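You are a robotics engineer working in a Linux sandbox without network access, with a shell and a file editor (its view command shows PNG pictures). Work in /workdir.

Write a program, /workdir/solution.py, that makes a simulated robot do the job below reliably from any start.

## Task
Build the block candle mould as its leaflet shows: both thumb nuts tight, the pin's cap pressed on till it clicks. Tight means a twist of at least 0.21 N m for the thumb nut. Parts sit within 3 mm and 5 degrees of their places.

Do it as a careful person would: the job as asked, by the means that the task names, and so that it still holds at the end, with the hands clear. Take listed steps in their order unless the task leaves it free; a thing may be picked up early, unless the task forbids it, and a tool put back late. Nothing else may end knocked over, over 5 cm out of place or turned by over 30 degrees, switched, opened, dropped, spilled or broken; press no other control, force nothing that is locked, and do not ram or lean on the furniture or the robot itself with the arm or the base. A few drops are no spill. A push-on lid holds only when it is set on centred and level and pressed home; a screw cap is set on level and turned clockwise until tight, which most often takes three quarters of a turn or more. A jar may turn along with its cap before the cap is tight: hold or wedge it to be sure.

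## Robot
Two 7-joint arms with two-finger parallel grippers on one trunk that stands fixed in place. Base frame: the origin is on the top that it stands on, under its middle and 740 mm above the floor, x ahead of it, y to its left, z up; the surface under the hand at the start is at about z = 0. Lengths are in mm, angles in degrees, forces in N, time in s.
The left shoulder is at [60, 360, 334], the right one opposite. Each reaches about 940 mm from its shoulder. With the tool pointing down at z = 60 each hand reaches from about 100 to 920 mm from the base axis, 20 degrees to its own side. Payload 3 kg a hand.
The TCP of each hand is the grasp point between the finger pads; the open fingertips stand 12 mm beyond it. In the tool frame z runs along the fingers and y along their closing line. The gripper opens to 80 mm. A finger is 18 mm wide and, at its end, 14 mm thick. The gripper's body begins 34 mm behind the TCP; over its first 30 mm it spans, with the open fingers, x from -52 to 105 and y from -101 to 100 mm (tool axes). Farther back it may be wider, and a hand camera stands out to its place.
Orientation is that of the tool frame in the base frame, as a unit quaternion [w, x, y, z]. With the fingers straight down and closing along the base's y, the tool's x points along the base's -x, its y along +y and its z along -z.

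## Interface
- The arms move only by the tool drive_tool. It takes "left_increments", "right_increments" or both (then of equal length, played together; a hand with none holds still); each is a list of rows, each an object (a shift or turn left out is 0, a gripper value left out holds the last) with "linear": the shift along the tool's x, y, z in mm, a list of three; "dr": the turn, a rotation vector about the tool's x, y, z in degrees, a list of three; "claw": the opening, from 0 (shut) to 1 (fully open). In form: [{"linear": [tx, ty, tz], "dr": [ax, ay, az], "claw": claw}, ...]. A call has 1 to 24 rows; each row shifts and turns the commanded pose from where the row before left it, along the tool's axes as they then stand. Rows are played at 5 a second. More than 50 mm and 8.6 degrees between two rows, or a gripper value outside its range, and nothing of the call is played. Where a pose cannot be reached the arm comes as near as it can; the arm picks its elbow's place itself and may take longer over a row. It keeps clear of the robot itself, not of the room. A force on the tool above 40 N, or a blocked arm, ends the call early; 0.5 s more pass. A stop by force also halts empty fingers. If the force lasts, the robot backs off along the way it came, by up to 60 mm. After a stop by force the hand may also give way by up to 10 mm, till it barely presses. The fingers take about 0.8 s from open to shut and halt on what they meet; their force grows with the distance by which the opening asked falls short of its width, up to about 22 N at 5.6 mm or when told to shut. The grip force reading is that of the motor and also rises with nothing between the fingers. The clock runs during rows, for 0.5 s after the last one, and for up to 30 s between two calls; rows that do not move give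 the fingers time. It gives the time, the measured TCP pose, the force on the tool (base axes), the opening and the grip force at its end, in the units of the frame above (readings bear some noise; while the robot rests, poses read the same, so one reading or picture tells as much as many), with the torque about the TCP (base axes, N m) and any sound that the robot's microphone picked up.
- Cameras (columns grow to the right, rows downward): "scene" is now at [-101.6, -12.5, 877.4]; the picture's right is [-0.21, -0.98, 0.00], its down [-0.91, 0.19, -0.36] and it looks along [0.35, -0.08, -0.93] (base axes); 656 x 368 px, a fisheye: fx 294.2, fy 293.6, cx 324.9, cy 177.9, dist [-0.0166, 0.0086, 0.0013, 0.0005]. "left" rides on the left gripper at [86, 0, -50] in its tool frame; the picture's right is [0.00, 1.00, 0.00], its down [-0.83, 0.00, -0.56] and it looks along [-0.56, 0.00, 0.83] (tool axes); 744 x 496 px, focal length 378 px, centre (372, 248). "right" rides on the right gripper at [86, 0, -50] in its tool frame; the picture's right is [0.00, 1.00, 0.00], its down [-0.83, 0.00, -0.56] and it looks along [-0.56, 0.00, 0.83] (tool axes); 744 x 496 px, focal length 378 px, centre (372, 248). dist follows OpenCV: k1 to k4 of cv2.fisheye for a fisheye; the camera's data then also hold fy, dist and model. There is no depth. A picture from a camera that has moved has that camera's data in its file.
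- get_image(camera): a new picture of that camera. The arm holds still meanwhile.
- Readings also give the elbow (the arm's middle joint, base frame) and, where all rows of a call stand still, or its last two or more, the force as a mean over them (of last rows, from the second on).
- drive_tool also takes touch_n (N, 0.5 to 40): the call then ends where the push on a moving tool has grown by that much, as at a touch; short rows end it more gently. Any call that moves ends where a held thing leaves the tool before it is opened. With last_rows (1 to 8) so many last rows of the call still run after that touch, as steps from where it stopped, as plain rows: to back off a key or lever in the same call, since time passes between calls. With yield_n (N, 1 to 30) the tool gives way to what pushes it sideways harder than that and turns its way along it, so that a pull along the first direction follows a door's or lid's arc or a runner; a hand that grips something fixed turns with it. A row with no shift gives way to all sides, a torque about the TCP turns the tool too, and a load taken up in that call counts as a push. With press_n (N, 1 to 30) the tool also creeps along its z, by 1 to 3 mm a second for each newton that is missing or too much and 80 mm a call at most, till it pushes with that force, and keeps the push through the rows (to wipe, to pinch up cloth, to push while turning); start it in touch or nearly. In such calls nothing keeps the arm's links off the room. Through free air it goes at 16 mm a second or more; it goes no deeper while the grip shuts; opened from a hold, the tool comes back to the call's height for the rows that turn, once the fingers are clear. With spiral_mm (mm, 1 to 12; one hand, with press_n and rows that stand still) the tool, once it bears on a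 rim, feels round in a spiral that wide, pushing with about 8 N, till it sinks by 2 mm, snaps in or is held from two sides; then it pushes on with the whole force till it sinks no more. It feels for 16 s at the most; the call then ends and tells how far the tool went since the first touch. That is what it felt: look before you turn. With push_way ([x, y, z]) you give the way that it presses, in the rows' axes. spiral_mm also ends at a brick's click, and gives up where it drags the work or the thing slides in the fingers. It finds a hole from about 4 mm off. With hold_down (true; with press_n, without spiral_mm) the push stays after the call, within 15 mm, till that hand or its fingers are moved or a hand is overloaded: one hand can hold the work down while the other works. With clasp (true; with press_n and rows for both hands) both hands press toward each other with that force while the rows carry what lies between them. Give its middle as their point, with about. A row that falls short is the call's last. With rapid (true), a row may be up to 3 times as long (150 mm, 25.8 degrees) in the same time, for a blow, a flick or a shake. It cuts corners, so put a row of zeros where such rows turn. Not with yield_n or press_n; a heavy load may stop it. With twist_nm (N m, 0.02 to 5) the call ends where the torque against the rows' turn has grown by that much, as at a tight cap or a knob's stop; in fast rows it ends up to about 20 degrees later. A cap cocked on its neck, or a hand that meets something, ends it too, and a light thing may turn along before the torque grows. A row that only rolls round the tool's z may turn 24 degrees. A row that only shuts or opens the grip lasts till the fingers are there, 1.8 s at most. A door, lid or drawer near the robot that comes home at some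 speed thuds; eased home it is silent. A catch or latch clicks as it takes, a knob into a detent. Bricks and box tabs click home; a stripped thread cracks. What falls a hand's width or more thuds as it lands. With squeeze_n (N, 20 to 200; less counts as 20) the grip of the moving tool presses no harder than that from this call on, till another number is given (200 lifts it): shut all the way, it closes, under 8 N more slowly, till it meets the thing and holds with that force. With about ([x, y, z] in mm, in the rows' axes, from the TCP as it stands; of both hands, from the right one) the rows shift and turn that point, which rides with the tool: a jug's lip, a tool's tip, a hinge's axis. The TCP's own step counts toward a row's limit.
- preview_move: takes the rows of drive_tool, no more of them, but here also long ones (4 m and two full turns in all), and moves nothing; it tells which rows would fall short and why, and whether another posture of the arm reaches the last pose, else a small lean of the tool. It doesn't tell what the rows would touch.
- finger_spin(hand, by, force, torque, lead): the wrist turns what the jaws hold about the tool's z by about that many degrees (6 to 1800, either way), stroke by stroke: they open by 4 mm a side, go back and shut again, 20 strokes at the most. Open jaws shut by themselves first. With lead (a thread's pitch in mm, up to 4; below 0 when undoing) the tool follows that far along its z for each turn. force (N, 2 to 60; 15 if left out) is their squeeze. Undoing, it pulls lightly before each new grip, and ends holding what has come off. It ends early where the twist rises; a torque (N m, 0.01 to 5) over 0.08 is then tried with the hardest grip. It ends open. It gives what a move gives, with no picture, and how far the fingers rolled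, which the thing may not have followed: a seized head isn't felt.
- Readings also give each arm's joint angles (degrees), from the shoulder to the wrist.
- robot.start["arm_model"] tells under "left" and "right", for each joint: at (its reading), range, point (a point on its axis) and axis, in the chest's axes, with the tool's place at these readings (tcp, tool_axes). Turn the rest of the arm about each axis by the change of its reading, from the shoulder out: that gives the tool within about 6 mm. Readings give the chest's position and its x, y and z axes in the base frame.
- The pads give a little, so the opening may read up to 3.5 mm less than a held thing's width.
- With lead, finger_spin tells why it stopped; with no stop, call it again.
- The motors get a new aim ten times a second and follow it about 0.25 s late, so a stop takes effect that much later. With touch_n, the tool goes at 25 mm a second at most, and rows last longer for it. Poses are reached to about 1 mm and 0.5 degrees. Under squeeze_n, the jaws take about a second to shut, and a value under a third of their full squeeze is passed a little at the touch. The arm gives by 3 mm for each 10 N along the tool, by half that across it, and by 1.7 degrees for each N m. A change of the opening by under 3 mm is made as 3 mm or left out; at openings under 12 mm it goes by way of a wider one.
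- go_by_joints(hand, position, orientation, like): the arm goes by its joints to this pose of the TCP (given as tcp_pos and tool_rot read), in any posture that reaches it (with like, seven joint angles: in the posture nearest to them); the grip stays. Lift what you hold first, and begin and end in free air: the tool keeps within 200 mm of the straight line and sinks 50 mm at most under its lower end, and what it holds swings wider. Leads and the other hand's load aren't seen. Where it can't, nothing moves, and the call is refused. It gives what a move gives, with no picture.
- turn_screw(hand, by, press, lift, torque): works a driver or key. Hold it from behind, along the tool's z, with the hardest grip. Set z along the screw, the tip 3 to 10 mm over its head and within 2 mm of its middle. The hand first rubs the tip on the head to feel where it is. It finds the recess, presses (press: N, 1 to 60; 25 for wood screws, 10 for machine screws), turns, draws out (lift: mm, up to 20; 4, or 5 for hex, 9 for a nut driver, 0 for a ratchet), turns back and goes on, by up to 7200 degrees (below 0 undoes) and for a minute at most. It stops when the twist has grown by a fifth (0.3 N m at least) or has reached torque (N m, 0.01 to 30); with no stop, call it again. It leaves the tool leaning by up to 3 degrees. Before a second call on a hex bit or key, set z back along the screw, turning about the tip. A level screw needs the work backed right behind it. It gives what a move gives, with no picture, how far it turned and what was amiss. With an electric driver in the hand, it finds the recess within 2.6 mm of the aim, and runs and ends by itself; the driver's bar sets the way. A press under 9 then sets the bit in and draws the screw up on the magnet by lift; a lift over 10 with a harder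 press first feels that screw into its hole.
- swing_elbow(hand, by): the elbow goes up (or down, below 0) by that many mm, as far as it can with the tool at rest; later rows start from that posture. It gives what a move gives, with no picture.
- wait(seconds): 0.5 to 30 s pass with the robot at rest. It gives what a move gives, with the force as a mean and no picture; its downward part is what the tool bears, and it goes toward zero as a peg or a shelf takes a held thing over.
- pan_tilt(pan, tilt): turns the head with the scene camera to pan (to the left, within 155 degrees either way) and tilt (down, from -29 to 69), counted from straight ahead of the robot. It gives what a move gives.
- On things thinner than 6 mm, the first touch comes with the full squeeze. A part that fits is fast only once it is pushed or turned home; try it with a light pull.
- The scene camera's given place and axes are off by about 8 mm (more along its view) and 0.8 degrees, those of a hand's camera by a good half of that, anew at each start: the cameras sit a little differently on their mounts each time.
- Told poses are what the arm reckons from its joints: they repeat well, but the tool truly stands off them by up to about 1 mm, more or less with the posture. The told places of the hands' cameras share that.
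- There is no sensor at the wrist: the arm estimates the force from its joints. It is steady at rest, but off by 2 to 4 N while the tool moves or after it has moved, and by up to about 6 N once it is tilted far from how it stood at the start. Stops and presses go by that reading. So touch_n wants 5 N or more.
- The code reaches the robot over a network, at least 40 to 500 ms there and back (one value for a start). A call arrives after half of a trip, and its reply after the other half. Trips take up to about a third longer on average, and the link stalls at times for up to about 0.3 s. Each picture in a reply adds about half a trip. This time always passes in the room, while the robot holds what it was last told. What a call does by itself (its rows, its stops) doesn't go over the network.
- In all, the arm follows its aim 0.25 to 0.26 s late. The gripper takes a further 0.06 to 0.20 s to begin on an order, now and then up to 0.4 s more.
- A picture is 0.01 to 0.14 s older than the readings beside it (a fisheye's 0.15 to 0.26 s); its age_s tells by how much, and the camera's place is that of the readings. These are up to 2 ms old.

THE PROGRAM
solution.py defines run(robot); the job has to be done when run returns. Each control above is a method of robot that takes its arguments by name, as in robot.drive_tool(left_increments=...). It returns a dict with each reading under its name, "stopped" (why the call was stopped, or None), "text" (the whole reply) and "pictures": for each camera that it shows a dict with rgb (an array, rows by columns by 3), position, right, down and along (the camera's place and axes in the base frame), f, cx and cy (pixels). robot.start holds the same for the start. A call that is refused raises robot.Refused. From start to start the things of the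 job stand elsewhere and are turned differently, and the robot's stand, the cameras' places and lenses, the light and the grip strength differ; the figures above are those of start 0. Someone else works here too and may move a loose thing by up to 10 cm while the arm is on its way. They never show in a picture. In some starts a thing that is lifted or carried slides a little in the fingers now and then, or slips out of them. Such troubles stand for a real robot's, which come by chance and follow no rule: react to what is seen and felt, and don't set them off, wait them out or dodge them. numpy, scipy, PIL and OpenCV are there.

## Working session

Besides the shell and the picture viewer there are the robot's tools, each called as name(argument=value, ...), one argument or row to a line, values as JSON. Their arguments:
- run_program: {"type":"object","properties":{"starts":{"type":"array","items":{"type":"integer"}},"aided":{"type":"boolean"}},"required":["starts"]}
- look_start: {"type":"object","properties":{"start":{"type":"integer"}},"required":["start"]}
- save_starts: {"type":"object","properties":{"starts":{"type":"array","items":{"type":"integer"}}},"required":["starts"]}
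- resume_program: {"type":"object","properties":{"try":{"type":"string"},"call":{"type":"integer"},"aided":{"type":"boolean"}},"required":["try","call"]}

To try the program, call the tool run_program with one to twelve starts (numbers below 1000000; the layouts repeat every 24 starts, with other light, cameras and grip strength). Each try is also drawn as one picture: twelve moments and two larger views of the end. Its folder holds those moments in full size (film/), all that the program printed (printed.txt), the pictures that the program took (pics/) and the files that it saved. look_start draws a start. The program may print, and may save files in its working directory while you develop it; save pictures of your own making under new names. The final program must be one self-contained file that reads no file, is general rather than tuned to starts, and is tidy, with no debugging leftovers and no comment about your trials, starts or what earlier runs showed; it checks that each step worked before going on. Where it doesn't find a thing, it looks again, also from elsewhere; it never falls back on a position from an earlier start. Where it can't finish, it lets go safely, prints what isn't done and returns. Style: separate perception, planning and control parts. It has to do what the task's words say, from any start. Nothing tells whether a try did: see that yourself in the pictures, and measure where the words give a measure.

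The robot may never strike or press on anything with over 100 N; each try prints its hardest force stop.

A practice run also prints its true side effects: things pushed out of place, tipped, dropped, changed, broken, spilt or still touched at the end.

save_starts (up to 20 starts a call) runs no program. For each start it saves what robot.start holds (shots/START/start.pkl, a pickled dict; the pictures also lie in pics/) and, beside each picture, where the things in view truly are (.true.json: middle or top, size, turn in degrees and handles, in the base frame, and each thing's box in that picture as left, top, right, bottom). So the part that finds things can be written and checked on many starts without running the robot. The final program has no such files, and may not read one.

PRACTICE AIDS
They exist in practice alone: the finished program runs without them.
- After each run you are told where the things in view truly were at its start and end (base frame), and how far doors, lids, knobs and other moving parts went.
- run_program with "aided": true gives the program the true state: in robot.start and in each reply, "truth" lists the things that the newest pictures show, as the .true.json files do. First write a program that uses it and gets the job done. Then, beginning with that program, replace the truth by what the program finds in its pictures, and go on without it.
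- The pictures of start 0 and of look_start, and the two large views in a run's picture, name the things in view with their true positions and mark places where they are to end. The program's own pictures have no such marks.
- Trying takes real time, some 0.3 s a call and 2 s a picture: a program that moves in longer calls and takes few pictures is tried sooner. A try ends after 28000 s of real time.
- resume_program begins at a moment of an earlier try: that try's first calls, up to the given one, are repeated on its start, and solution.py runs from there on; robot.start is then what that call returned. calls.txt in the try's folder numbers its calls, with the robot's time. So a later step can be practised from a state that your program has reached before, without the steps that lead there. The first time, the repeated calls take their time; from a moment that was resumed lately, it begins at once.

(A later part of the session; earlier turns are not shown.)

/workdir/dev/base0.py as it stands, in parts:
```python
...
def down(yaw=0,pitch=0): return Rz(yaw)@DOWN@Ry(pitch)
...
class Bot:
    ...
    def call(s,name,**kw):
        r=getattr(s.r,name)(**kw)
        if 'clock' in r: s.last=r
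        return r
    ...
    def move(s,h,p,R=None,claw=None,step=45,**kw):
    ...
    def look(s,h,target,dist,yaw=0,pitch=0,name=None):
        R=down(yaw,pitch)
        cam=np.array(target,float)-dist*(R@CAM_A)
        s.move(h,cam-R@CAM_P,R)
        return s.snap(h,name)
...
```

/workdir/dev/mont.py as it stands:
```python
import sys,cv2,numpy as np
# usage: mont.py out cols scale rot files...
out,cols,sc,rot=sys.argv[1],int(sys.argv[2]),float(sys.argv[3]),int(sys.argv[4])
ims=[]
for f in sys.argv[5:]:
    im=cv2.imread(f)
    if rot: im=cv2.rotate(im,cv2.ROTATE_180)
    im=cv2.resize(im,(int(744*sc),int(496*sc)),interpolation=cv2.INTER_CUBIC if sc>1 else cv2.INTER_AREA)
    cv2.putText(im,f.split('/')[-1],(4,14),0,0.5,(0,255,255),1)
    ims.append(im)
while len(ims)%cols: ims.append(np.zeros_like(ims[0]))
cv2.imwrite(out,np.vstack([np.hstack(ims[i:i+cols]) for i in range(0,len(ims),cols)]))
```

run_program(
  starts=[0],
  aided=true,
)

```text
start 0: the program ran to its end; ended at 31 s after 30 calls; force stops 0; side effects: none; picture: runs/005_start0/film.png
truly, at the start (base frame, mm): mould base middle [145.0, -137.0, 69.0], turned -6.0 degrees; mould pad middle [361.0, -83.0, 7.0], turned 97.0 degrees; corner post middle [461.0, 119.0, 55.0], turned -88.0 degrees; corner post middle [462.0, 69.0, 55.0], turned -88.0 degrees; corner post middle [411.0, 117.0, 55.0], turned -88.0 degrees; corner post middle [412.0, 67.0, 55.0], turned -88.0 degrees; fluted mould wall middle [362.0, 90.0, 48.0], turned -88.0 degrees; fluted mould wall middle [324.0, 89.0, 48.0], turned -88.0 degrees; smooth mould wall middle [286.0, 87.0, 48.0], turned -88.0 degrees; smooth mould wall middle [248.0, 86.0, 48.0], turned -88.0 degrees; top frame middle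 [395.0, -331.0, 17.0], turned -77.0 degrees; centring bar middle [310.0, -351.0, 16.0], turned -77.0 degrees; thumb nut middle [325.0, -185.0, 7.0], turned 170.0 degrees; light switch rocker middle [785.0, -300.0, 453.0], turned to 7.0 degrees (shut -7.0, open 7.0); white interlocking candle middle [405.0, 198.0, 17.0], turned -85.0 degrees; brown interlocking candle middle [405.0, 290.0, 17.0], turned -96.0 degrees
truly, at the end (base frame, mm): mould base middle [145.0, -137.0, 69.0], turned -6.0 degrees; mould pad middle [361.0, -83.0, 7.0], turned 97.0 degrees; wick pin middle [439.0, 16.0, 64.0], turned 92.0 degrees; corner post middle [461.0, 119.0, 55.0], turned -88.0 degrees; corner post middle [462.0, 69.0, 55.0], turned -88.0 degrees; corner post middle [411.0, 117.0, 55.0], turned -88.0 degrees; corner post middle [412.0, 67.0, 55.0], turned -88.0 degrees; fluted mould wall middle [362.0, 90.0, 48.0], turned -88.0 degrees; fluted mould wall middle [324.0, 89.0, 48.0], turned -88.0 degrees; smooth mould wall middle [286.0, 87.0, 48.0], turned -88.0 degrees; smooth mould wall middle [248.0, 86.0, 48.0], turned -88.0 degrees; top frame middle [395.0, -331.0, 17.0], turned -77.0 degrees; centring bar middle [310.0, -351.0, 16.0], turned -77.0 degrees; thumb nut middle [325.0, -185.0, 7.0], turned 170.0 degrees; thumb nut middle [226.0, -461.0, 7.0], turned -147.0 degrees; pin cap middle [430.0, -67.0, 8.0], turned 29.0 degrees
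truly, parts that move: light switch rocker turns from -7 (shut) to 7 (open) degrees: 7 at the start, 7 to 7 on the way, 7 at the end
0] err [-0.2 -0.1  0.5] [ 0.24  0.08 -0.16] t 10.3 q [5.5, -36.3, 29.4, 153.9, 19.5, 60.3, 109.8] F [-0.8, 0.1, 1.0] []
move left [350 150 300] err [-0.3  0.2 -1.4] [-0.42  0.18 -4.65] t 12.3 q [-38.1, -74.1, 60.6, 149.4, 57.3, 90.4, 118.6] F [0.9, -0.5, -0.5] []
move left [350 150 300] err [0.1 0.  0.4] [ 0.11 -0.23 -0.23] t 16.4 q [-19.3, -50.4, 50.9, 152.0, 39.3, 70.3, 3.2] F [0.3, 0.7, 0.0] []
move left [350 150 300] err [-0.3 -0.1  0.5] [-0.04 -0.11  0.08] t 18.4 q [-10.9, -44.2, 44.2, 152.9, 32.2, 65.6, -35.5] F [-0.2, 0.1, 0.3] []
move left [350 150 300] err [-0.1 -0.3 -0.1] [-0.    0.16 -0.16] t 20.4 q [-1.3, -38.7, 35.7, 153.6, 24.5, 62.0, -74.4] F [0.7, 0.0, 0.7] []
move left [350 150 300] err [ 0.2  0.4 -0.1] [-0.    0.16  0.49] t 21.8 q [-2.5, -39.2, 36.7, 153.5, 25.4, 62.4, -74.5] F [-1.2, -0.9, -0.5] []
move left [350 150 300] err [ 0.2  0.4 -0.4] [-0.16 -0.32 -0.  ] t 22.6 q [-2.2, -39.5, 36.6, 153.9, 25.5, 61.9, -75.0] F [-0.6, -0.9, -0.8] []
move left [350 150 300] err [ 0.  -0.6 -0.2] [-0.    0.16 -0.  ] t 24.3 q [-2.3, -39.1, 36.7, 153.5, 25.3, 62.3, -74.8] F [0.3, -0.8, -0.3] []
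move left [350 150 300] err [0.  0.1 0.3] [-0.    0.16 -0.  ] t 25.1 q [-2.3, -39.2, 36.5, 153.5, 25.3, 62.4, -74.9] F [-0.7, 0.0, -1.7] []
clock: 25.1
left_tcp_pos: [350.0, 150.1, 300.3]
left_tool_rot: [-0.001, 0.707, 0.707, -0.001]
left_wrist_force: [-0.7, 0.0, -1.7]
left_ft_torque: [-0.12, -0.02, -0.05]
left_gripper_width: 0.0
left_finger_force: 15.0
left_joint angles: [-2.3, -39.2, 36.5, 153.5, 25.3, 62.4, -74.9]
left_elbow: [-85.9, 305.0, 621.0]
right_tcp_pos: [349.6, -25.6, 403.2]
right_tool_rot: [0.295, -0.641, 0.644, 0.295]
right_wrist_force: [-1.4, -2.0, 1.1]
right_ft_torque: [-0.18, -0.1, -0.21]
right_gripper_width: 80.0
right_finger_force: 0.0
right_joint angles: [62.2, -37.1, -18.3, 154.1, 44.8, 32.6, -78.3]
right_elbow: [22.9, -485.0, 632.9]
left joints allow a turn about the tool's z of: [210.0, -220.0]
chest position: [-0.0, 0.0, 333.9]
chest axes: [[1.0, 0.0, 0.0], [0.0, 1.0, 0.0], [0.0, 0.0, 1.0]]
head pan, tilt: [-12.0, 68.8]
move left [350 100 350] err [-0.4 -0.7  0.4] [ 0.1  -0.31 -0.37] t 28.2 q [19.9, -33.2, -3.0, 165.8, 92.9, 69.5, -132.1] F [-2.0, 0.5, 0.4] []
move left [350  50 350] err [-0.1 -0.2 -1.3] [ 0.21 -0.24  0.09] t 29.3 q [24.3, -28.9, 2.9, 162.5, 102.5, 64.4, -133.8] F [-2.5, 0.8, 1.1] []
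move left [350  50 350] err [0.5 1.  0.9] [-0.02  0.15 -0.08] t 31.1 q [22.3, -29.1, 4.4, 162.5, 102.4, 65.7, -173.1] F [-1.5, 0.8, 1.4] []
```

```bash
cd /workdir; P=runs/005_start0/pics; ls $P/*.png | tr '\n' ' '; F=($(ls $P/0*_right.png | tail -n +2)); python3 dev/mont.py tmp/a.png 3 0.85 1 ${F[@]}
```

```text
runs/005_start0/pics/000_left.png runs/005_start0/pics/000_right.png runs/005_start0/pics/000_scene.png runs/005_start0/pics/005_right.png runs/005_start0/pics/007_right.png runs/005_start0/pics/009_right.png runs/005_start0/pics/012_right.png runs/005_start0/pics/014_right.png runs/005_start0/pics/017_right.png runs/005_start0/pics/019_right.png runs/005_start0/pics/022_right.png runs/005_start0/pics/023_left.png runs/005_start0/pics/027_right.png runs/005_start0/pics/028_left.png runs/005_start0/pics/030_right.png runs/005_start0/pics/033_right.png runs/005_start0/pics/035_right.png 
```

View /workdir/tmp/a.png

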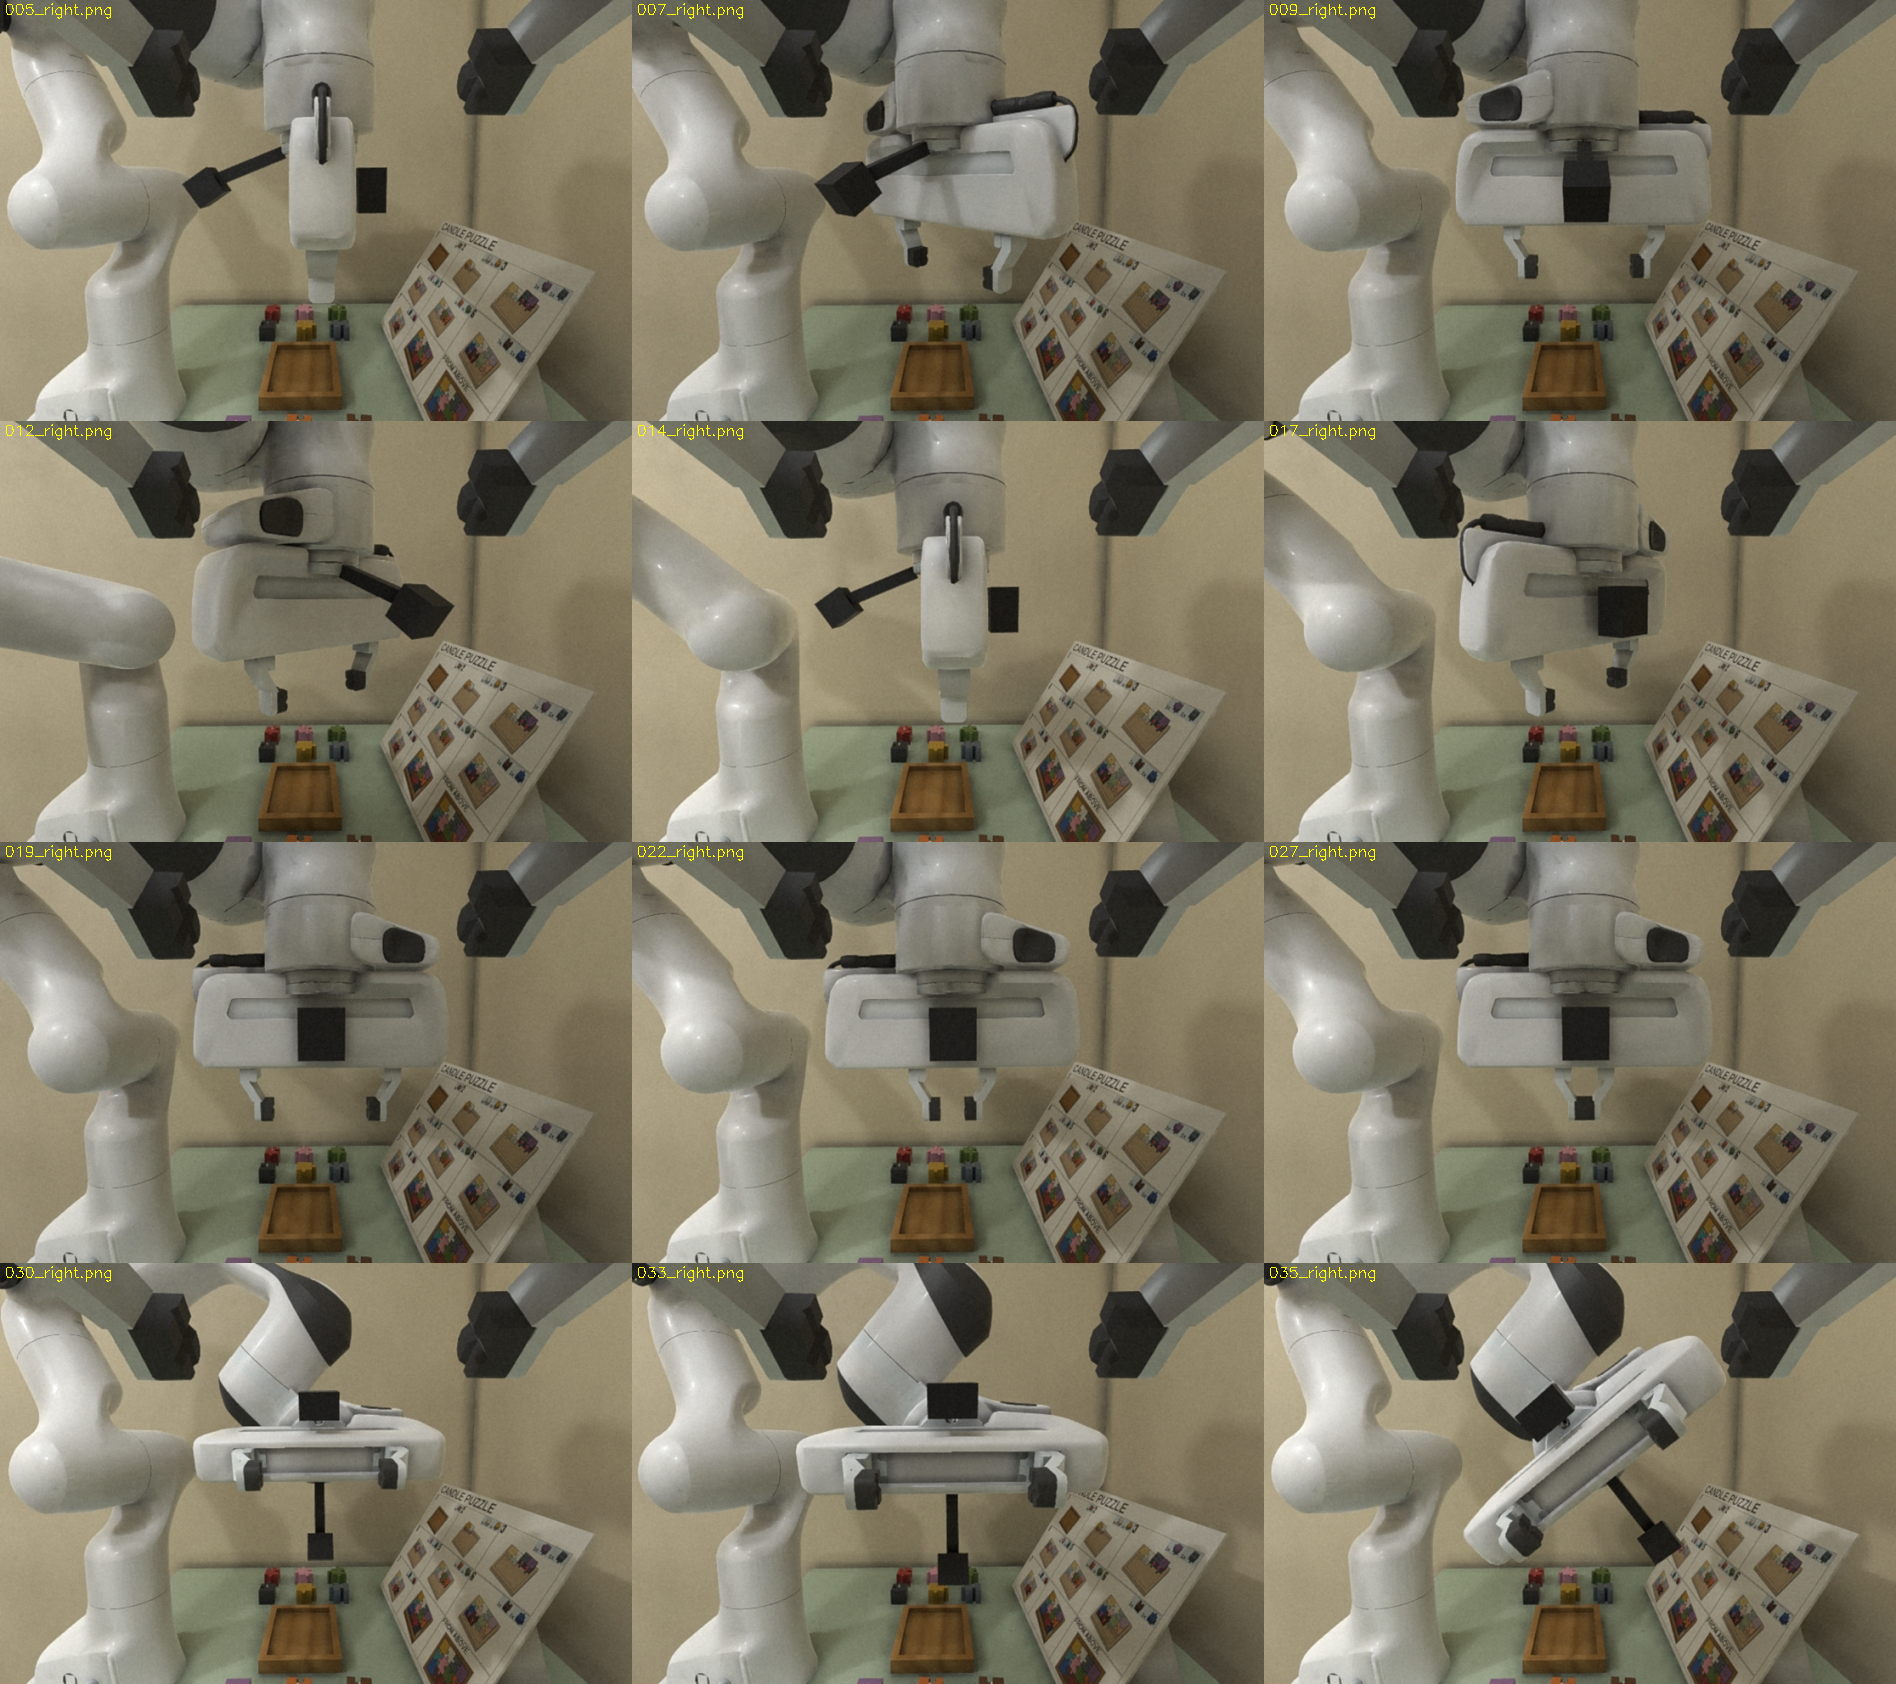

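View /workdir/runs/005_start0/film.png

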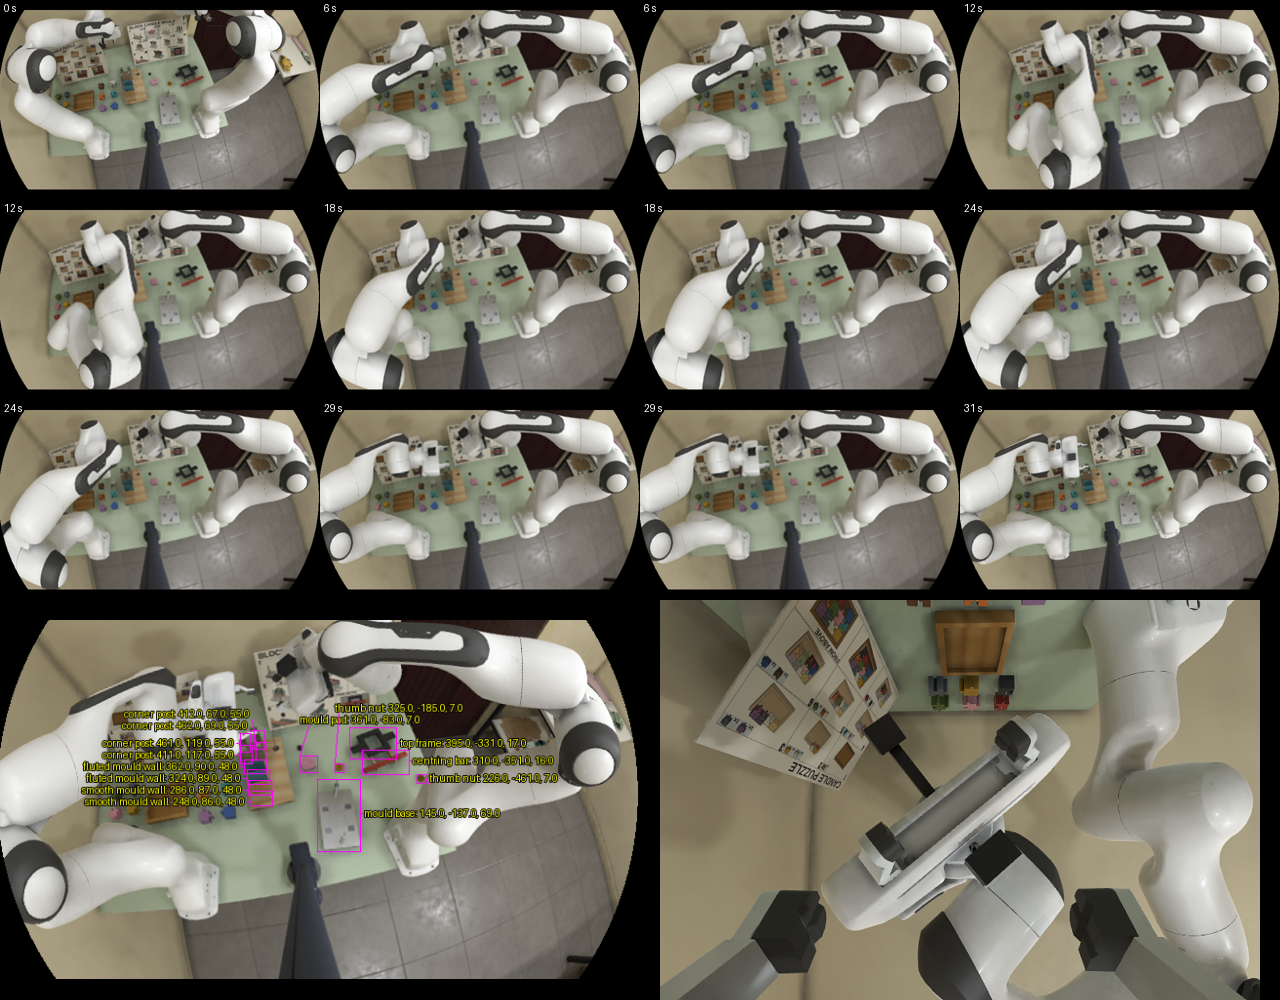

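```bash
cd /workdir; cat dev/base0.py - > solution.py <<'EOF'
def run(robot):
    b=Bot(robot)
    b.move('right',[450,-450,400],down(0))
    b.move('left',[400,100,400],down(0))
    b.move('left',[300,-100,250],down(-45))
    def show(tag):
        L=b.last; print(tag,L['clock'],L['left_tcp_pos'],L['left_tool_rot'],L['left_wrist_force'],L['left_joint angles'])
    b.move('left',[300,-100,250],down(0))
    for i in range(3):
        b.call('drive_tool',left_increments=[{}]); show('zero')
    b.call('wait',seconds=2); show('wait')
    for d in (0.3,0.3,0.3,0.3,0.3,-0.3,-0.3,-0.3,-0.3,-0.3,1,1,-1,-1,5,-5,5,-5):
        b.call('drive_tool',left_increments=[{'linear':[0,d,0]}]); show('y%+.1f'%d)
    for d in (10,10,10,-10,-10,-10):
        b.call('drive_tool',left_increments=[{'linear':[0,0,d]}]); show('z%+.1f'%d)
    for d in (30,-30):
        b.call('drive_tool',left_increments=[{'linear':[0,0,d/10]}]*10+[{}]*3); show('zs%+.1f'%d)
    B=np.array([279,-117,16.])
    for yaw,pitch,d in ((0,0,280),(-60,0,280),(-120,0,280),(-180,0,280),(-90,30,300),(-90,-15,300),(0,30,300),(60,10,300),(0,15,240),(-90,15,240)):
        b.look('left',B,d,yaw,pitch,'base')
    for yaw,pitch in ((-90,-25),(-30,-25)):
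        b.look('left',B+[0,0,70],250,yaw,pitch,'base')
    for yaw,pitch,d,t in ((0,30,250,(250,125,60)),(-90,0,250,(250,125,60)),(0,0,200,(300,110,80)),(-90,30,110,(300,110,105)),(-11,30,105,(210,133,91)),(-11,30,105,(135,147,91)),(-101,0,150,(170,140,70)),(-101,0,150,(288,40,60))):
        b.look('left',t,d,yaw,pitch,'rack')
    b.move('left',[300,100,350],down(0))
    for t in ((111,-125,14),(397,-75,14)):
        for yaw in (-30,-100):
            b.move('left',[t[0],t[1],250],down(yaw))
            b.look('left',t,170,yaw,10,'small')
            b.move('left',[t[0],t[1],250],down(yaw))
    b.move('left',[400,300,400],down(0))
    F=np.array([340,-342,20.])
    for yaw,pitch,d in ((0,30,260),(45,20,260),(-45,20,260),(90,20,260),(0,0,300)):
        b.look('right',F,d,yaw,pitch,'frame')
EOF
```

```text
(no output)
```

run_program(
  starts=[8],
  aided=true,
)

```text
start 8: the program ran to its end; ended at 157 s after 102 calls; force stops 0; side effects: none; picture: runs/006_start8/film.png
truly, at the start (base frame, mm): mould base middle [279.0, -117.0, 69.0], turned -89.0 degrees; mould pad middle [111.0, -125.0, 7.0], turned 29.0 degrees; wick pin middle [288.0, 40.0, 64.0], turned 79.0 degrees; corner post middle [331.0, 136.0, 55.0], turned -101.0 degrees; corner post middle [322.0, 87.0, 55.0], turned -101.0 degrees; corner post middle [282.0, 145.0, 55.0], turned -101.0 degrees; corner post middle [273.0, 96.0, 55.0], turned -101.0 degrees; fluted mould wall middle [228.0, 130.0, 48.0], turned -101.0 degrees; fluted mould wall middle [191.0, 137.0, 48.0], turned -101.0 degrees; smooth mould wall middle [153.0, 144.0, 48.0], turned -101.0 degrees; smooth mould wall middle [116.0, 151.0, 48.0], turned -101.0 degrees; top frame middle [369.0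, -346.0, 17.0], turned -97.0 degrees; centring bar middle [281.0, -335.0, 16.0], turned -97.0 degrees; thumb nut middle [397.0, -75.0, 7.0], turned -115.0 degrees; thumb nut middle [158.0, -198.0, 7.0], turned 145.0 degrees; light switch rocker middle [735.0, -250.0, 453.0], turned to 7.0 degrees (shut -7.0, open 7.0)
truly, at the end (base frame, mm): mould base middle [279.0, -117.0, 69.0], turned -89.0 degrees; mould pad middle [111.0, -125.0, 7.0], turned 29.0 degrees; corner post middle [240.0, 159.0, 55.0], turned -97.0 degrees; corner post middle [234.0, 110.0, 55.0], turned -97.0 degrees; corner post middle [191.0, 166.0, 55.0], turned -97.0 degrees; corner post middle [184.0, 116.0, 55.0], turned -97.0 degrees; fluted mould wall middle [134.0, 148.0, 48.0], turned -97.0 degrees; fluted mould wall middle [96.0, 153.0, 48.0], turned -97.0 degrees; smooth mould wall middle [58.0, 158.0, 48.0], turned -97.0 degrees; smooth mould wall middle [20.0, 163.0, 48.0], turned -97.0 degrees; top frame middle [369.0, -346.0, 17.0], turned -97.0 degrees; centring bar middle [281.0, -335.0, 16.0], turned -97.0 degrees; thumb nut middle [397.0, -75.0, 7.0], turned -115.0 degrees; thumb nut middle [158.0, -198.0, 7.0], turned 145.0 degrees; pin cap middle [415.0, -166.0, 8.0], turned -178.0 degrees; frame rest middle [343.0, -342.0, 6.0], turned -97.0 degrees
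truly, parts that move: light switch rocker turns from -7 (shut) to 7 (open) degrees: 7 at the start, 7 to 7 on the way, 7 at the end
[ 116.5 -128.2  104.9] err [  0.7  12.9 143.3] [-4.55 -8.69  1.12] t 115.9 q [13.4, -14.1, 69.0, 137.4, 17.4, 49.5, 41.3] F [-1.6, -0.6, -0.3] []
move left [ 111 -125  250] err [ 6.3  9.6 -1.7] [0.36 0.02 1.15] t 117.4 q [13.4, -14.1, 69.0, 137.4, 17.4, 49.5, 41.3] F [-1.7, -0.5, -0.3] []
move left [ 111 -125  250] err [-0.2  0.   0.3] [-0.03  0.57 -0.3 ] t 120.0 q [24.8, -7.7, 58.7, 136.2, 9.5, 48.2, -23.4] F [-0.4, 0.0, 0.1] []
move left [ 109.9 -131.2  104.9] err [ 0.9 -0.1  0.1] [-0.25 -0.25  0.04] t 121.7 q [36.6, 26.0, 47.1, 130.2, -31.5, 45.9, 7.3] F [-0.9, -0.7, 0.9] []
move left [ 111 -125  250] err [ 0.2 -0.3  0. ] [ 0.07 -0.09 -0.14] t 123.8 q [20.6, -8.5, 63.0, 136.1, 10.0, 48.3, -23.5] F [-0.5, -0.3, -1.2] []
move left [397 -75 250] err [-0.1  0.2  0.5] [0.2  0.3  0.09] t 126.5 q [1.7, 9.6, 51.6, 123.5, -9.4, 51.3, 29.0] F [-1.8, -0.7, -1.0] []
move left [402.5 -78.2 104.9] err [ 0.5  0.2 -0.4] [-0.02 -0.25 -0.04] t 128.2 q [12.1, 32.6, 40.0, 117.7, -23.3, 48.4, 36.4] F [-0.2, -0.9, -0.2] []
move left [397 -75 250] err [-0.5 -0.2 -0.2] [-0.28 -0.16 -0.13] t 130.3 q [1.3, 9.3, 52.0, 124.1, -9.4, 50.2, 28.9] F [-0.9, -0.2, -2.6] []
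move left [397 -75 250] err [ 0.8 -0.4  0.5] [ 0.18  0.15 -0.14] t 132.9 q [-7.4, 12.5, 61.3, 123.2, -13.9, 51.7, -38.0] F [-1.5, -1.3, -0.6] []
move left [395.9 -81.2 104.9] err [-0.2  1.1 -0.8] [-0.05  0.19  0.41] t 134.7 q [12.7, 32.7, 42.6, 118.8, -38.5, 50.3, -19.0] F [-2.4, -0.4, -0.1] []
move left [397 -75 250] err [ 0.  -0.2  1.1] [ 0.16 -0.01 -0.14] t 136.9 q [-7.7, 12.2, 61.6, 123.4, -14.0, 51.7, -38.0] F [-0.6, -0.9, -2.7] []
move left [400 300 400] err [-1.5  0.3 -0.3] [-0.34  0.    0.  ] t 140.3 q [-28.4, -46.3, 29.8, 143.9, 21.7, 79.1, -11.1] F [-1.9, -1.6, 0.7] []
move right [ 370.4 -342.   193. ] err [ 0.2  0.6 -0.1] [ 0.11 -0.09 -0.03] t 142.3 q [1.4, -9.4, 1.2, 149.8, 1.7, 69.6, 1.6] F [1.1, 2.3, -0.8] []
move right [ 340.  -342.   195.6] err [0.9 0.3 0.1] [-0.06 -0.1  -0.23] t 144.7 q [7.1, -24.9, 2.9, 164.3, -12.2, 57.6, -27.1] F [0.9, 3.2, -0.5] []
move right [ 340.  -342.   195.6] err [-0.2 -0.9  0.6] [-0.17  0.26  0.15] t 148.4 q [-4.4, -25.9, 1.1, 165.2, 16.0, 57.2, 30.9] F [1.3, 3.3, 0.6] []
move right [ 340.  -342.1  195.6] err [-0.1  0.7  0.8] [ 0.05 -0.01  0.41] t 153.1 q [12.6, -33.1, 0.0, 172.4, -26.5, 48.3, -58.7] F [0.4, 2.2, -1.4] []
move right [ 257.4 -342.   218.1] err [32.   0.4 -9.1] [-6.06  5.82 34.12] t 155.9 q [59.5, -79.6, -59.7, 173.7, -60.1, 90.9, 20.0] F [1.3, 2.4, -0.7] []
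```

```bash
cd /workdir; sed -n 4,75p runs/006_start8/printed.txt | cut -c1-190
```

```text
move left [ 300 -100  250] err [0.2 0.2 0.7] [ 0.23 -0.34  0.23] t 9.0 q [40.2, 1.0, 22.4, 130.3, -1.0, 48.9, 63.4] F [-0.2, -1.2, 0.1] []
zero 10.7 [299.6, -100.6, 250.6] [0.003, -0.001, 1.0, 0.002] [-0.1, -0.8, 0.1] [40.2, 1.1, 22.4, 130.2, -1.0, 48.9, 63.4]
zero 11.7 [299.6, -100.5, 250.6] [0.003, -0.001, 1.0, 0.002] [-0.1, -0.8, 0.1] [40.2, 1.1, 22.4, 130.2, -1.0, 48.9, 63.4]
zero 12.7 [299.6, -100.6, 250.6] [0.003, -0.001, 1.0, 0.002] [-0.1, -0.8, 0.1] [40.2, 1.1, 22.4, 130.2, -1.0, 48.9, 63.4]
wait 15.6 [299.6, -100.6, 250.6] [0.003, -0.001, 1.0, 0.002] [-0.1, -0.8, 0.2] [40.2, 1.1, 22.4, 130.2, -1.0, 48.9, 63.4]
y+0.3 16.5 [299.6, -100.5, 250.6] [0.003, -0.001, 1.0, 0.002] [0.0, -0.8, 0.1] [40.2, 1.1, 22.4, 130.2, -1.0, 48.9, 63.4]
y+0.3 17.6 [300.3, -99.7, 250.6] [0.003, -0.001, 1.0, 0.002] [-0.6, -1.2, 0.1] [40.1, 1.0, 22.4, 130.3, -1.0, 48.9, 63.3]
y+0.3 18.6 [300.2, -99.8, 250.6] [0.003, -0.001, 1.0, 0.002] [-0.6, -1.2, 0.1] [40.1, 1.0, 22.4, 130.3, -1.0, 48.9, 63.3]
y+0.3 19.6 [300.2, -99.8, 250.6] [0.003, -0.001, 1.0, 0.002] [-0.6, -1.2, 0.1] [40.1, 1.0, 22.4, 130.3, -1.0, 48.9, 63.3]
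y+0.3 20.6 [300.2, -99.8, 250.6] [0.003, -0.001, 1.0, 0.002] [-0.6, -1.2, 0.1] [40.1, 1.0, 22.4, 130.3, -1.0, 48.9, 63.3]
y-0.3 21.7 [300.2, -99.8, 250.6] [0.003, -0.001, 1.0, 0.002] [-0.7, -1.2, 0.1] [40.1, 1.0, 22.4, 130.3, -1.0, 48.9, 63.3]
y-0.3 22.7 [300.2, -99.8, 250.6] [0.003, -0.001, 1.0, 0.002] [-0.7, -1.2, 0.1] [40.1, 1.0, 22.4, 130.3, -1.0, 48.9, 63.3]
y-0.3 23.8 [300.2, -99.8, 250.6] [0.003, -0.001, 1.0, 0.002] [-0.7, -1.1, 0.1] [40.1, 1.0, 22.4, 130.3, -1.0, 48.9, 63.3]
y-0.3 24.8 [300.2, -99.8, 250.6] [0.003, -0.001, 1.0, 0.002] [-0.7, -1.1, 0.1] [40.1, 1.0, 22.4, 130.3, -1.0, 48.9, 63.3]
y-0.3 25.9 [299.6, -100.6, 250.6] [0.003, -0.001, 1.0, 0.002] [-0.3, -0.3, 0.2] [40.2, 1.1, 22.4, 130.2, -1.0, 48.9, 63.4]
y+1.0 26.9 [300.2, -99.8, 250.5] [0.003, -0.001, 1.0, 0.002] [-0.8, -0.4, 0.2] [40.1, 1.0, 22.4, 130.3, -1.0, 48.9, 63.3]
y+1.0 28.0 [300.3, -98.1, 250.4] [0.003, -0.001, 1.0, 0.002] [-0.2, -1.2, 0.3] [40.1, 0.8, 22.4, 130.5, -0.9, 48.8, 63.1]
y-1.0 29.1 [300.2, -99.8, 250.4] [0.003, -0.001, 1.0, 0.002] [0.1, -0.6, 0.0] [40.1, 1.1, 22.4, 130.2, -1.0, 48.9, 63.3]
y-1.0 30.1 [299.8, -100.5, 250.3] [0.003, -0.001, 1.0, 0.002] [0.0, -0.4, -0.1] [40.2, 1.1, 22.4, 130.2, -1.0, 48.9, 63.4]
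y+5.0 31.1 [300.0, -95.5, 249.8] [0.003, -0.001, 1.0, 0.002] [0.2, -3.4, 0.3] [40.0, 0.4, 22.3, 131.1, -0.6, 48.6, 62.8]
y-5.0 32.1 [300.1, -100.1, 250.5] [0.003, -0.001, 1.0, 0.003] [-0.6, -1.3, -0.3] [40.1, 1.1, 22.5, 130.2, -1.1, 48.9, 63.4]
y+5.0 33.1 [300.3, -95.8, 250.1] [0.003, -0.001, 1.0, 0.002] [-0.2, -1.8, 0.1] [40.0, 0.5, 22.3, 131.0, -0.7, 48.6, 62.8]
y-5.0 34.1 [300.2, -100.4, 250.5] [0.003, -0.001, 1.0, 0.003] [-0.6, 0.7, -0.3] [40.1, 1.2, 22.5, 130.1, -1.1, 48.9, 63.4]
z+10.0 35.3 [300.4, -100.1, 240.4] [0.003, -0.001, 1.0, 0.003] [-0.9, 0.2, 0.2] [40.1, 2.1, 22.5, 130.7, -1.6, 47.5, 63.7]
z+10.0 36.3 [300.4, -100.1, 231.0] [0.003, -0.001, 1.0, 0.002] [-1.4, 0.2, -0.2] [40.1, 3.1, 22.5, 131.2, -2.1, 46.1, 64.1]
z+10.0 37.3 [300.3, -100.5, 220.6] [0.003, -0.001, 1.0, 0.002] [-1.4, 0.0, 0.2] [40.1, 4.2, 22.4, 131.6, -2.8, 44.6, 64.6]
z-10.0 38.3 [300.2, -99.9, 230.7] [0.003, -0.001, 1.0, 0.002] [-1.2, -0.1, -2.3] [40.1, 3.0, 22.5, 131.2, -2.1, 46.0, 64.1]
z-10.0 39.3 [300.3, -99.8, 240.4] [0.003, -0.001, 1.0, 0.002] [-1.3, 0.3, -2.3] [40.0, 2.0, 22.6, 130.8, -1.5, 47.5, 63.7]
z-10.0 40.4 [299.9, -99.9, 250.8] [0.003, -0.001, 1.0, 0.002] [-0.6, -0.7, -2.1] [39.9, 1.0, 22.6, 130.2, -1.0, 48.9, 63.3]
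zs+30.0 43.8 [300.0, -100.1, 220.8] [0.003, -0.001, 1.0, 0.002] [-1.0, -0.4, 0.7] [40.0, 4.1, 22.6, 131.7, -2.7, 44.6, 64.6]
zs-30.0 47.3 [300.5, -100.4, 250.6] [0.003, -0.001, 1.0, 0.002] [0.0, -0.5, -2.4] [39.8, 1.1, 22.7, 130.1, -1.0, 48.9, 63.3]
move left [ 207.6 -117.   197.6] err [-1.   0.7  0.2] [-0.11  0.11  0.23] t 48.8 q [45.0, 3.5, 27.8, 136.7, -2.4, 40.1, 74.7] F [0.8, -0.6, 1.1] []
move left [243.3 -55.2 197.6] err [ 1.1  0.1 -0.1] [-0.24  0.27 -0.51] t 51.8 q [41.3, -3.9, 24.8, 145.2, 3.2, 38.3, 3.1] F [-2.2, -2.3, -1.2] []
move left [314.7 -55.2 197.6] err [ 0.3 -0.2 -0.3] [ 0.26  0.02 -0.1 ] t 54.7 q [37.8, 1.7, 20.7, 138.7, -1.2, 39.8, -60.8] F [-0.5, -1.1, -0.6] []
move left [ 350.4 -117.   197.6] err [0.  0.  0.1] [-0.11  0.11 -0.23] t 57.7 q [38.2, 12.8, 20.8, 124.5, -6.4, 43.8, -117.1] F [-1.6, 1.7, -1.2] []
move left [ 279.  -144.5  228.9] err [-0.3 -1.  -0.3] [ 0.08 -0.44  0.72] t 61.3 q [58.7, 24.4, 13.2, 98.9, -14.3, 86.6, -12.4] F [0.0, 0.6, -1.2] []
move left [279.   14.1 186. ] err [1.6 0.8 0.1] [-0.53  0.05 -0.25] t 63.9 q [54.0, -11.7, 4.7, 160.8, 27.8, 19.7, -56.8] F [-0.4, -2.0, -1.2] []
move left [ 306.5 -117.   228.9] err [-0.9 -1.9 -1. ] [ 0.55  0.27 -0.15] t 67.9 q [48.1, 15.4, 7.4, 113.7, 23.5, 71.2, 44.0] F [-1.0, 0.4, -1.1] []
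move left [ 255.5 -157.7  225.4] err [0.4 0.5 0.2] [-0.05 -0.22  0.15] t 70.7 q [60.6, 6.3, 7.3, 129.4, 11.0, 38.6, 119.7] F [-0.4, 0.2, -1.1] []
move left [ 270.2 -117.   172.1] err [-0.1 -0.7 -0.4] [ 0.1   0.06 -0.13] t 73.6 q [57.7, 12.5, 5.4, 127.2, 16.3, 48.6, 51.2] F [-1.8, -0.2, 0.0] []
move left [ 279.  -108.2  172.1] err [-0.2  0.4 -0.6] [0.03 0.08 0.01] t 77.3 q [54.6, 15.0, 12.4, 122.5, -10.7, 57.3, -16.1] F [-1.9, -1.9, -0.4] []
move left [279.   -1.4 205. ] err [-0.3  0.2  1.1] [-0.15 -0.33 -0.01] t 79.8 q [62.7, -13.5, -0.9, 160.8, 47.8, 15.0, -72.8] F [-0.1, -0.3, -0.5] []
move left [178.9 -59.2 205. ] err [-0.1 -0.6 -0.1] [-0.08  0.05  0.43] t 83.2 q [13.1, -27.2, 72.6, 158.7, 18.5, 16.4, 40.3] F [1.0, -0.3, -0.7] []
move left [281.2 125.  223. ] err [1.7 0.2 0.6] [ 0.08  0.13 -0.14] t 86.0 q [12.4, -16.3, 24.6, 150.4, 24.4, 72.3, 21.3] F [-1.3, -1.0, -1.2] []
move left [250.  179.5 216.8] err [-0.4  0.2 -0.9] [ 0.16  0.   -0.16] t 89.8 q [5.5, -59.5, 48.3, 173.9, 45.8, 63.7, -79.5] F [-1.6, -0.1, -0.3] []
move left [273.6 110.  195.4] err [-0.2 -0.3  0.1] [-0.11  0.23  0.  ] t 93.5 q [-13.8, -60.2, 70.8, 161.7, 62.7, 67.8, 4.9] F [-2.7, 0.8, 0.5] []
move left [300.   68.6 128.4] err [-0.5 -0.5  0.5] [-0.   -0.11 -0.2 ] t 97.2 q [-39.5, -43.0, 100.8, 141.8, 28.7, 61.4, -56.7] F [-1.6, 0.4, -0.4] []
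move left [251.  125.  109.4] err [ 4.8 -0.8  5.5] [ 1.01 -0.29 -0.21] t 100.5 q [-44.3, -43.3, 92.9, 150.9, 55.9, 78.1, -11.4] F [9.3, -4.4, 17.0] []
move left [176.  139.  109.4] err [ 3.5 -1.   5.1] [ 1.41 -0.81 -0.33] t 102.2 q [-22.7, -44.7, 84.1, 162.0, 61.3, 78.1, -6.6] F [13.2, -3.1, 33.8] []
move left [169.7 138.3 144. ] err [ -5.    0.6 -15.6] [ 2.54  4.33 15.21] t 105.9 q [5.6, -98.8, 90.1, 173.8, 90.0, 103.7, -74.1] F [-0.7, 0.7, -0.8] []
move left [287.7  38.3 134. ] err [-56.4  46.4  -2.2] [1.26 2.08 7.19] t 107.8 q [-14.5, -82.9, 87.9, 160.9, 84.8, 86.3, -89.1] F [-1.6, 0.4, -0.1] []
move left [300 100 350] err [ 0.1 -0.7  0. ] [-0.11  0.11  0.11] t 111.5 q [-31.9, -78.8, 54.6, 144.1, 54.4, 100.3, -2.7] F [-2.7, -0.2, -1.8] []
move left [ 111 -125  250] err [6.1 9.8 3.3] [ 0.47 -0.01  1.04] t 114.9 q [14.0, -14.8, 68.2, 137.0, 17.8, 50.5, 40.9] F [-1.4, 0.3, -0.5] []
move left [ 116.5 -128.2  104.9] err [  0.7  12.9 143.3] [-4.55 -8.69  1.12] t 115.9 q [13.4, -14.1, 69.0, 137.4, 17.4, 49.5, 41.3] F [-1.6, -0.6, -0.3] []
move left [ 111 -125  250] err [ 6.3  9.6 -1.7] [0.36 0.02 1.15] t 117.4 q [13.4, -14.1, 69.0, 137.4, 17.4, 49.5, 41.3] F [-1.7, -0.5, -0.3] []
move left [ 111 -125  250] err [-0.2  0.   0.3] [-0.03  0.57 -0.3 ] t 120.0 q [24.8, -7.7, 58.7, 136.2, 9.5, 48.2, -23.4] F [-0.4, 0.0, 0.1] []
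move left [ 109.9 -131.2  104.9] err [ 0.9 -0.1  0.1] [-0.25 -0.25  0.04] t 121.7 q [36.6, 26.0, 47.1, 130.2, -31.5, 45.9, 7.3] F [-0.9, -0.7, 0.9] []
move left [ 111 -125  250] err [ 0.2 -0.3  0. ] [ 0.07 -0.09 -0.14] t 123.8 q [20.6, -8.5, 63.0, 136.1, 10.0, 48.3, -23.5] F [-0.5, -0.3, -1.2] []
move left [397 -75 250] err [-0.1  0.2  0.5] [0.2  0.3  0.09] t 126.5 q [1.7, 9.6, 51.6, 123.5, -9.4, 51.3, 29.0] F [-1.8, -0.7, -1.0] []
move left [402.5 -78.2 104.9] err [ 0.5  0.2 -0.4] [-0.02 -0.25 -0.04] t 128.2 q [12.1, 32.6, 40.0, 117.7, -23.3, 48.4, 36.4] F [-0.2, -0.9, -0.2] []
move left [397 -75 250] err [-0.5 -0.2 -0.2] [-0.28 -0.16 -0.13] t 130.3 q [1.3, 9.3, 52.0, 124.1, -9.4, 50.2, 28.9] F [-0.9, -0.2, -2.6] []
move left [397 -75 250] err [ 0.8 -0.4  0.5] [ 0.18  0.15 -0.14] t 132.9 q [-7.4, 12.5, 61.3, 123.2, -13.9, 51.7, -38.0] F [-1.5, -1.3, -0.6] []
move left [395.9 -81.2 104.9] err [-0.2  1.1 -0.8] [-0.05  0.19  0.41] t 134.7 q [12.7, 32.7, 42.6, 118.8, -38.5, 50.3, -19.0] F [-2.4, -0.4, -0.1] []
move left [397 -75 250] err [ 0.  -0.2  1.1] [ 0.16 -0.01 -0.14] t 136.9 q [-7.7, 12.2, 61.6, 123.4, -14.0, 51.7, -38.0] F [-0.6, -0.9, -2.7] []
move left [400 300 400] err [-1.5  0.3 -0.3] [-0.34  0.    0.  ] t 140.3 q [-28.4, -46.3, 29.8, 143.9, 21.7, 79.1, -11.1] F [-1.9, -1.6, 0.7] []
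move right [ 370.4 -342.   193. ] err [ 0.2  0.6 -0.1] [ 0.11 -0.09 -0.03] t 142.3 q [1.4, -9.4, 1.2, 149.8, 1.7, 69.6, 1.6] F [1.1, 2.3, -0.8] []
move right [ 340.  -342.   195.6] err [0.9 0.3 0.1] [-0.06 -0.1  -0.23] t 144.7 q [7.1, -24.9, 2.9, 164.3, -12.2, 57.6, -27.1] F [0.9, 3.2, -0.5] []
move right [ 340.  -342.   195.6] err [-0.2 -0.9  0.6] [-0.17  0.26  0.15] t 148.4 q [-4.4, -25.9, 1.1, 165.2, 16.0, 57.2, 30.9] F [1.3, 3.3, 0.6] []
move right [ 340.  -342.1  195.6] err [-0.1  0.7  0.8] [ 0.05 -0.01  0.41] t 153.1 q [12.6, -33.1, 0.0, 172.4, -26.5, 48.3, -58.7] F [0.4, 2.2, -1.4] []
move right [ 257.4 -342.   218.1] err [32.   0.4 -9.1] [-6.06  5.82 34.12] t 155.9 q [59.5, -79.6, -59.7, 173.7, -60.1, 90.9, 20.0] F [1.3, 2.4, -0.7] []
```

```bash
cd /workdir; P=runs/006_start8/pics; F=($(ls $P/0*_left.png $P/1*_left.png| tail -n +2)); echo ${#F[@]}; python3 dev/mont.py tmp/a.png 3 0.85 1 ${F[@]:0:1} ${F[@]:2:1} ${F[@]:4:2} ${F[@]:8:4} ${F[@]:14:1}  ${F[@]:15:3}
```

```text
24
```

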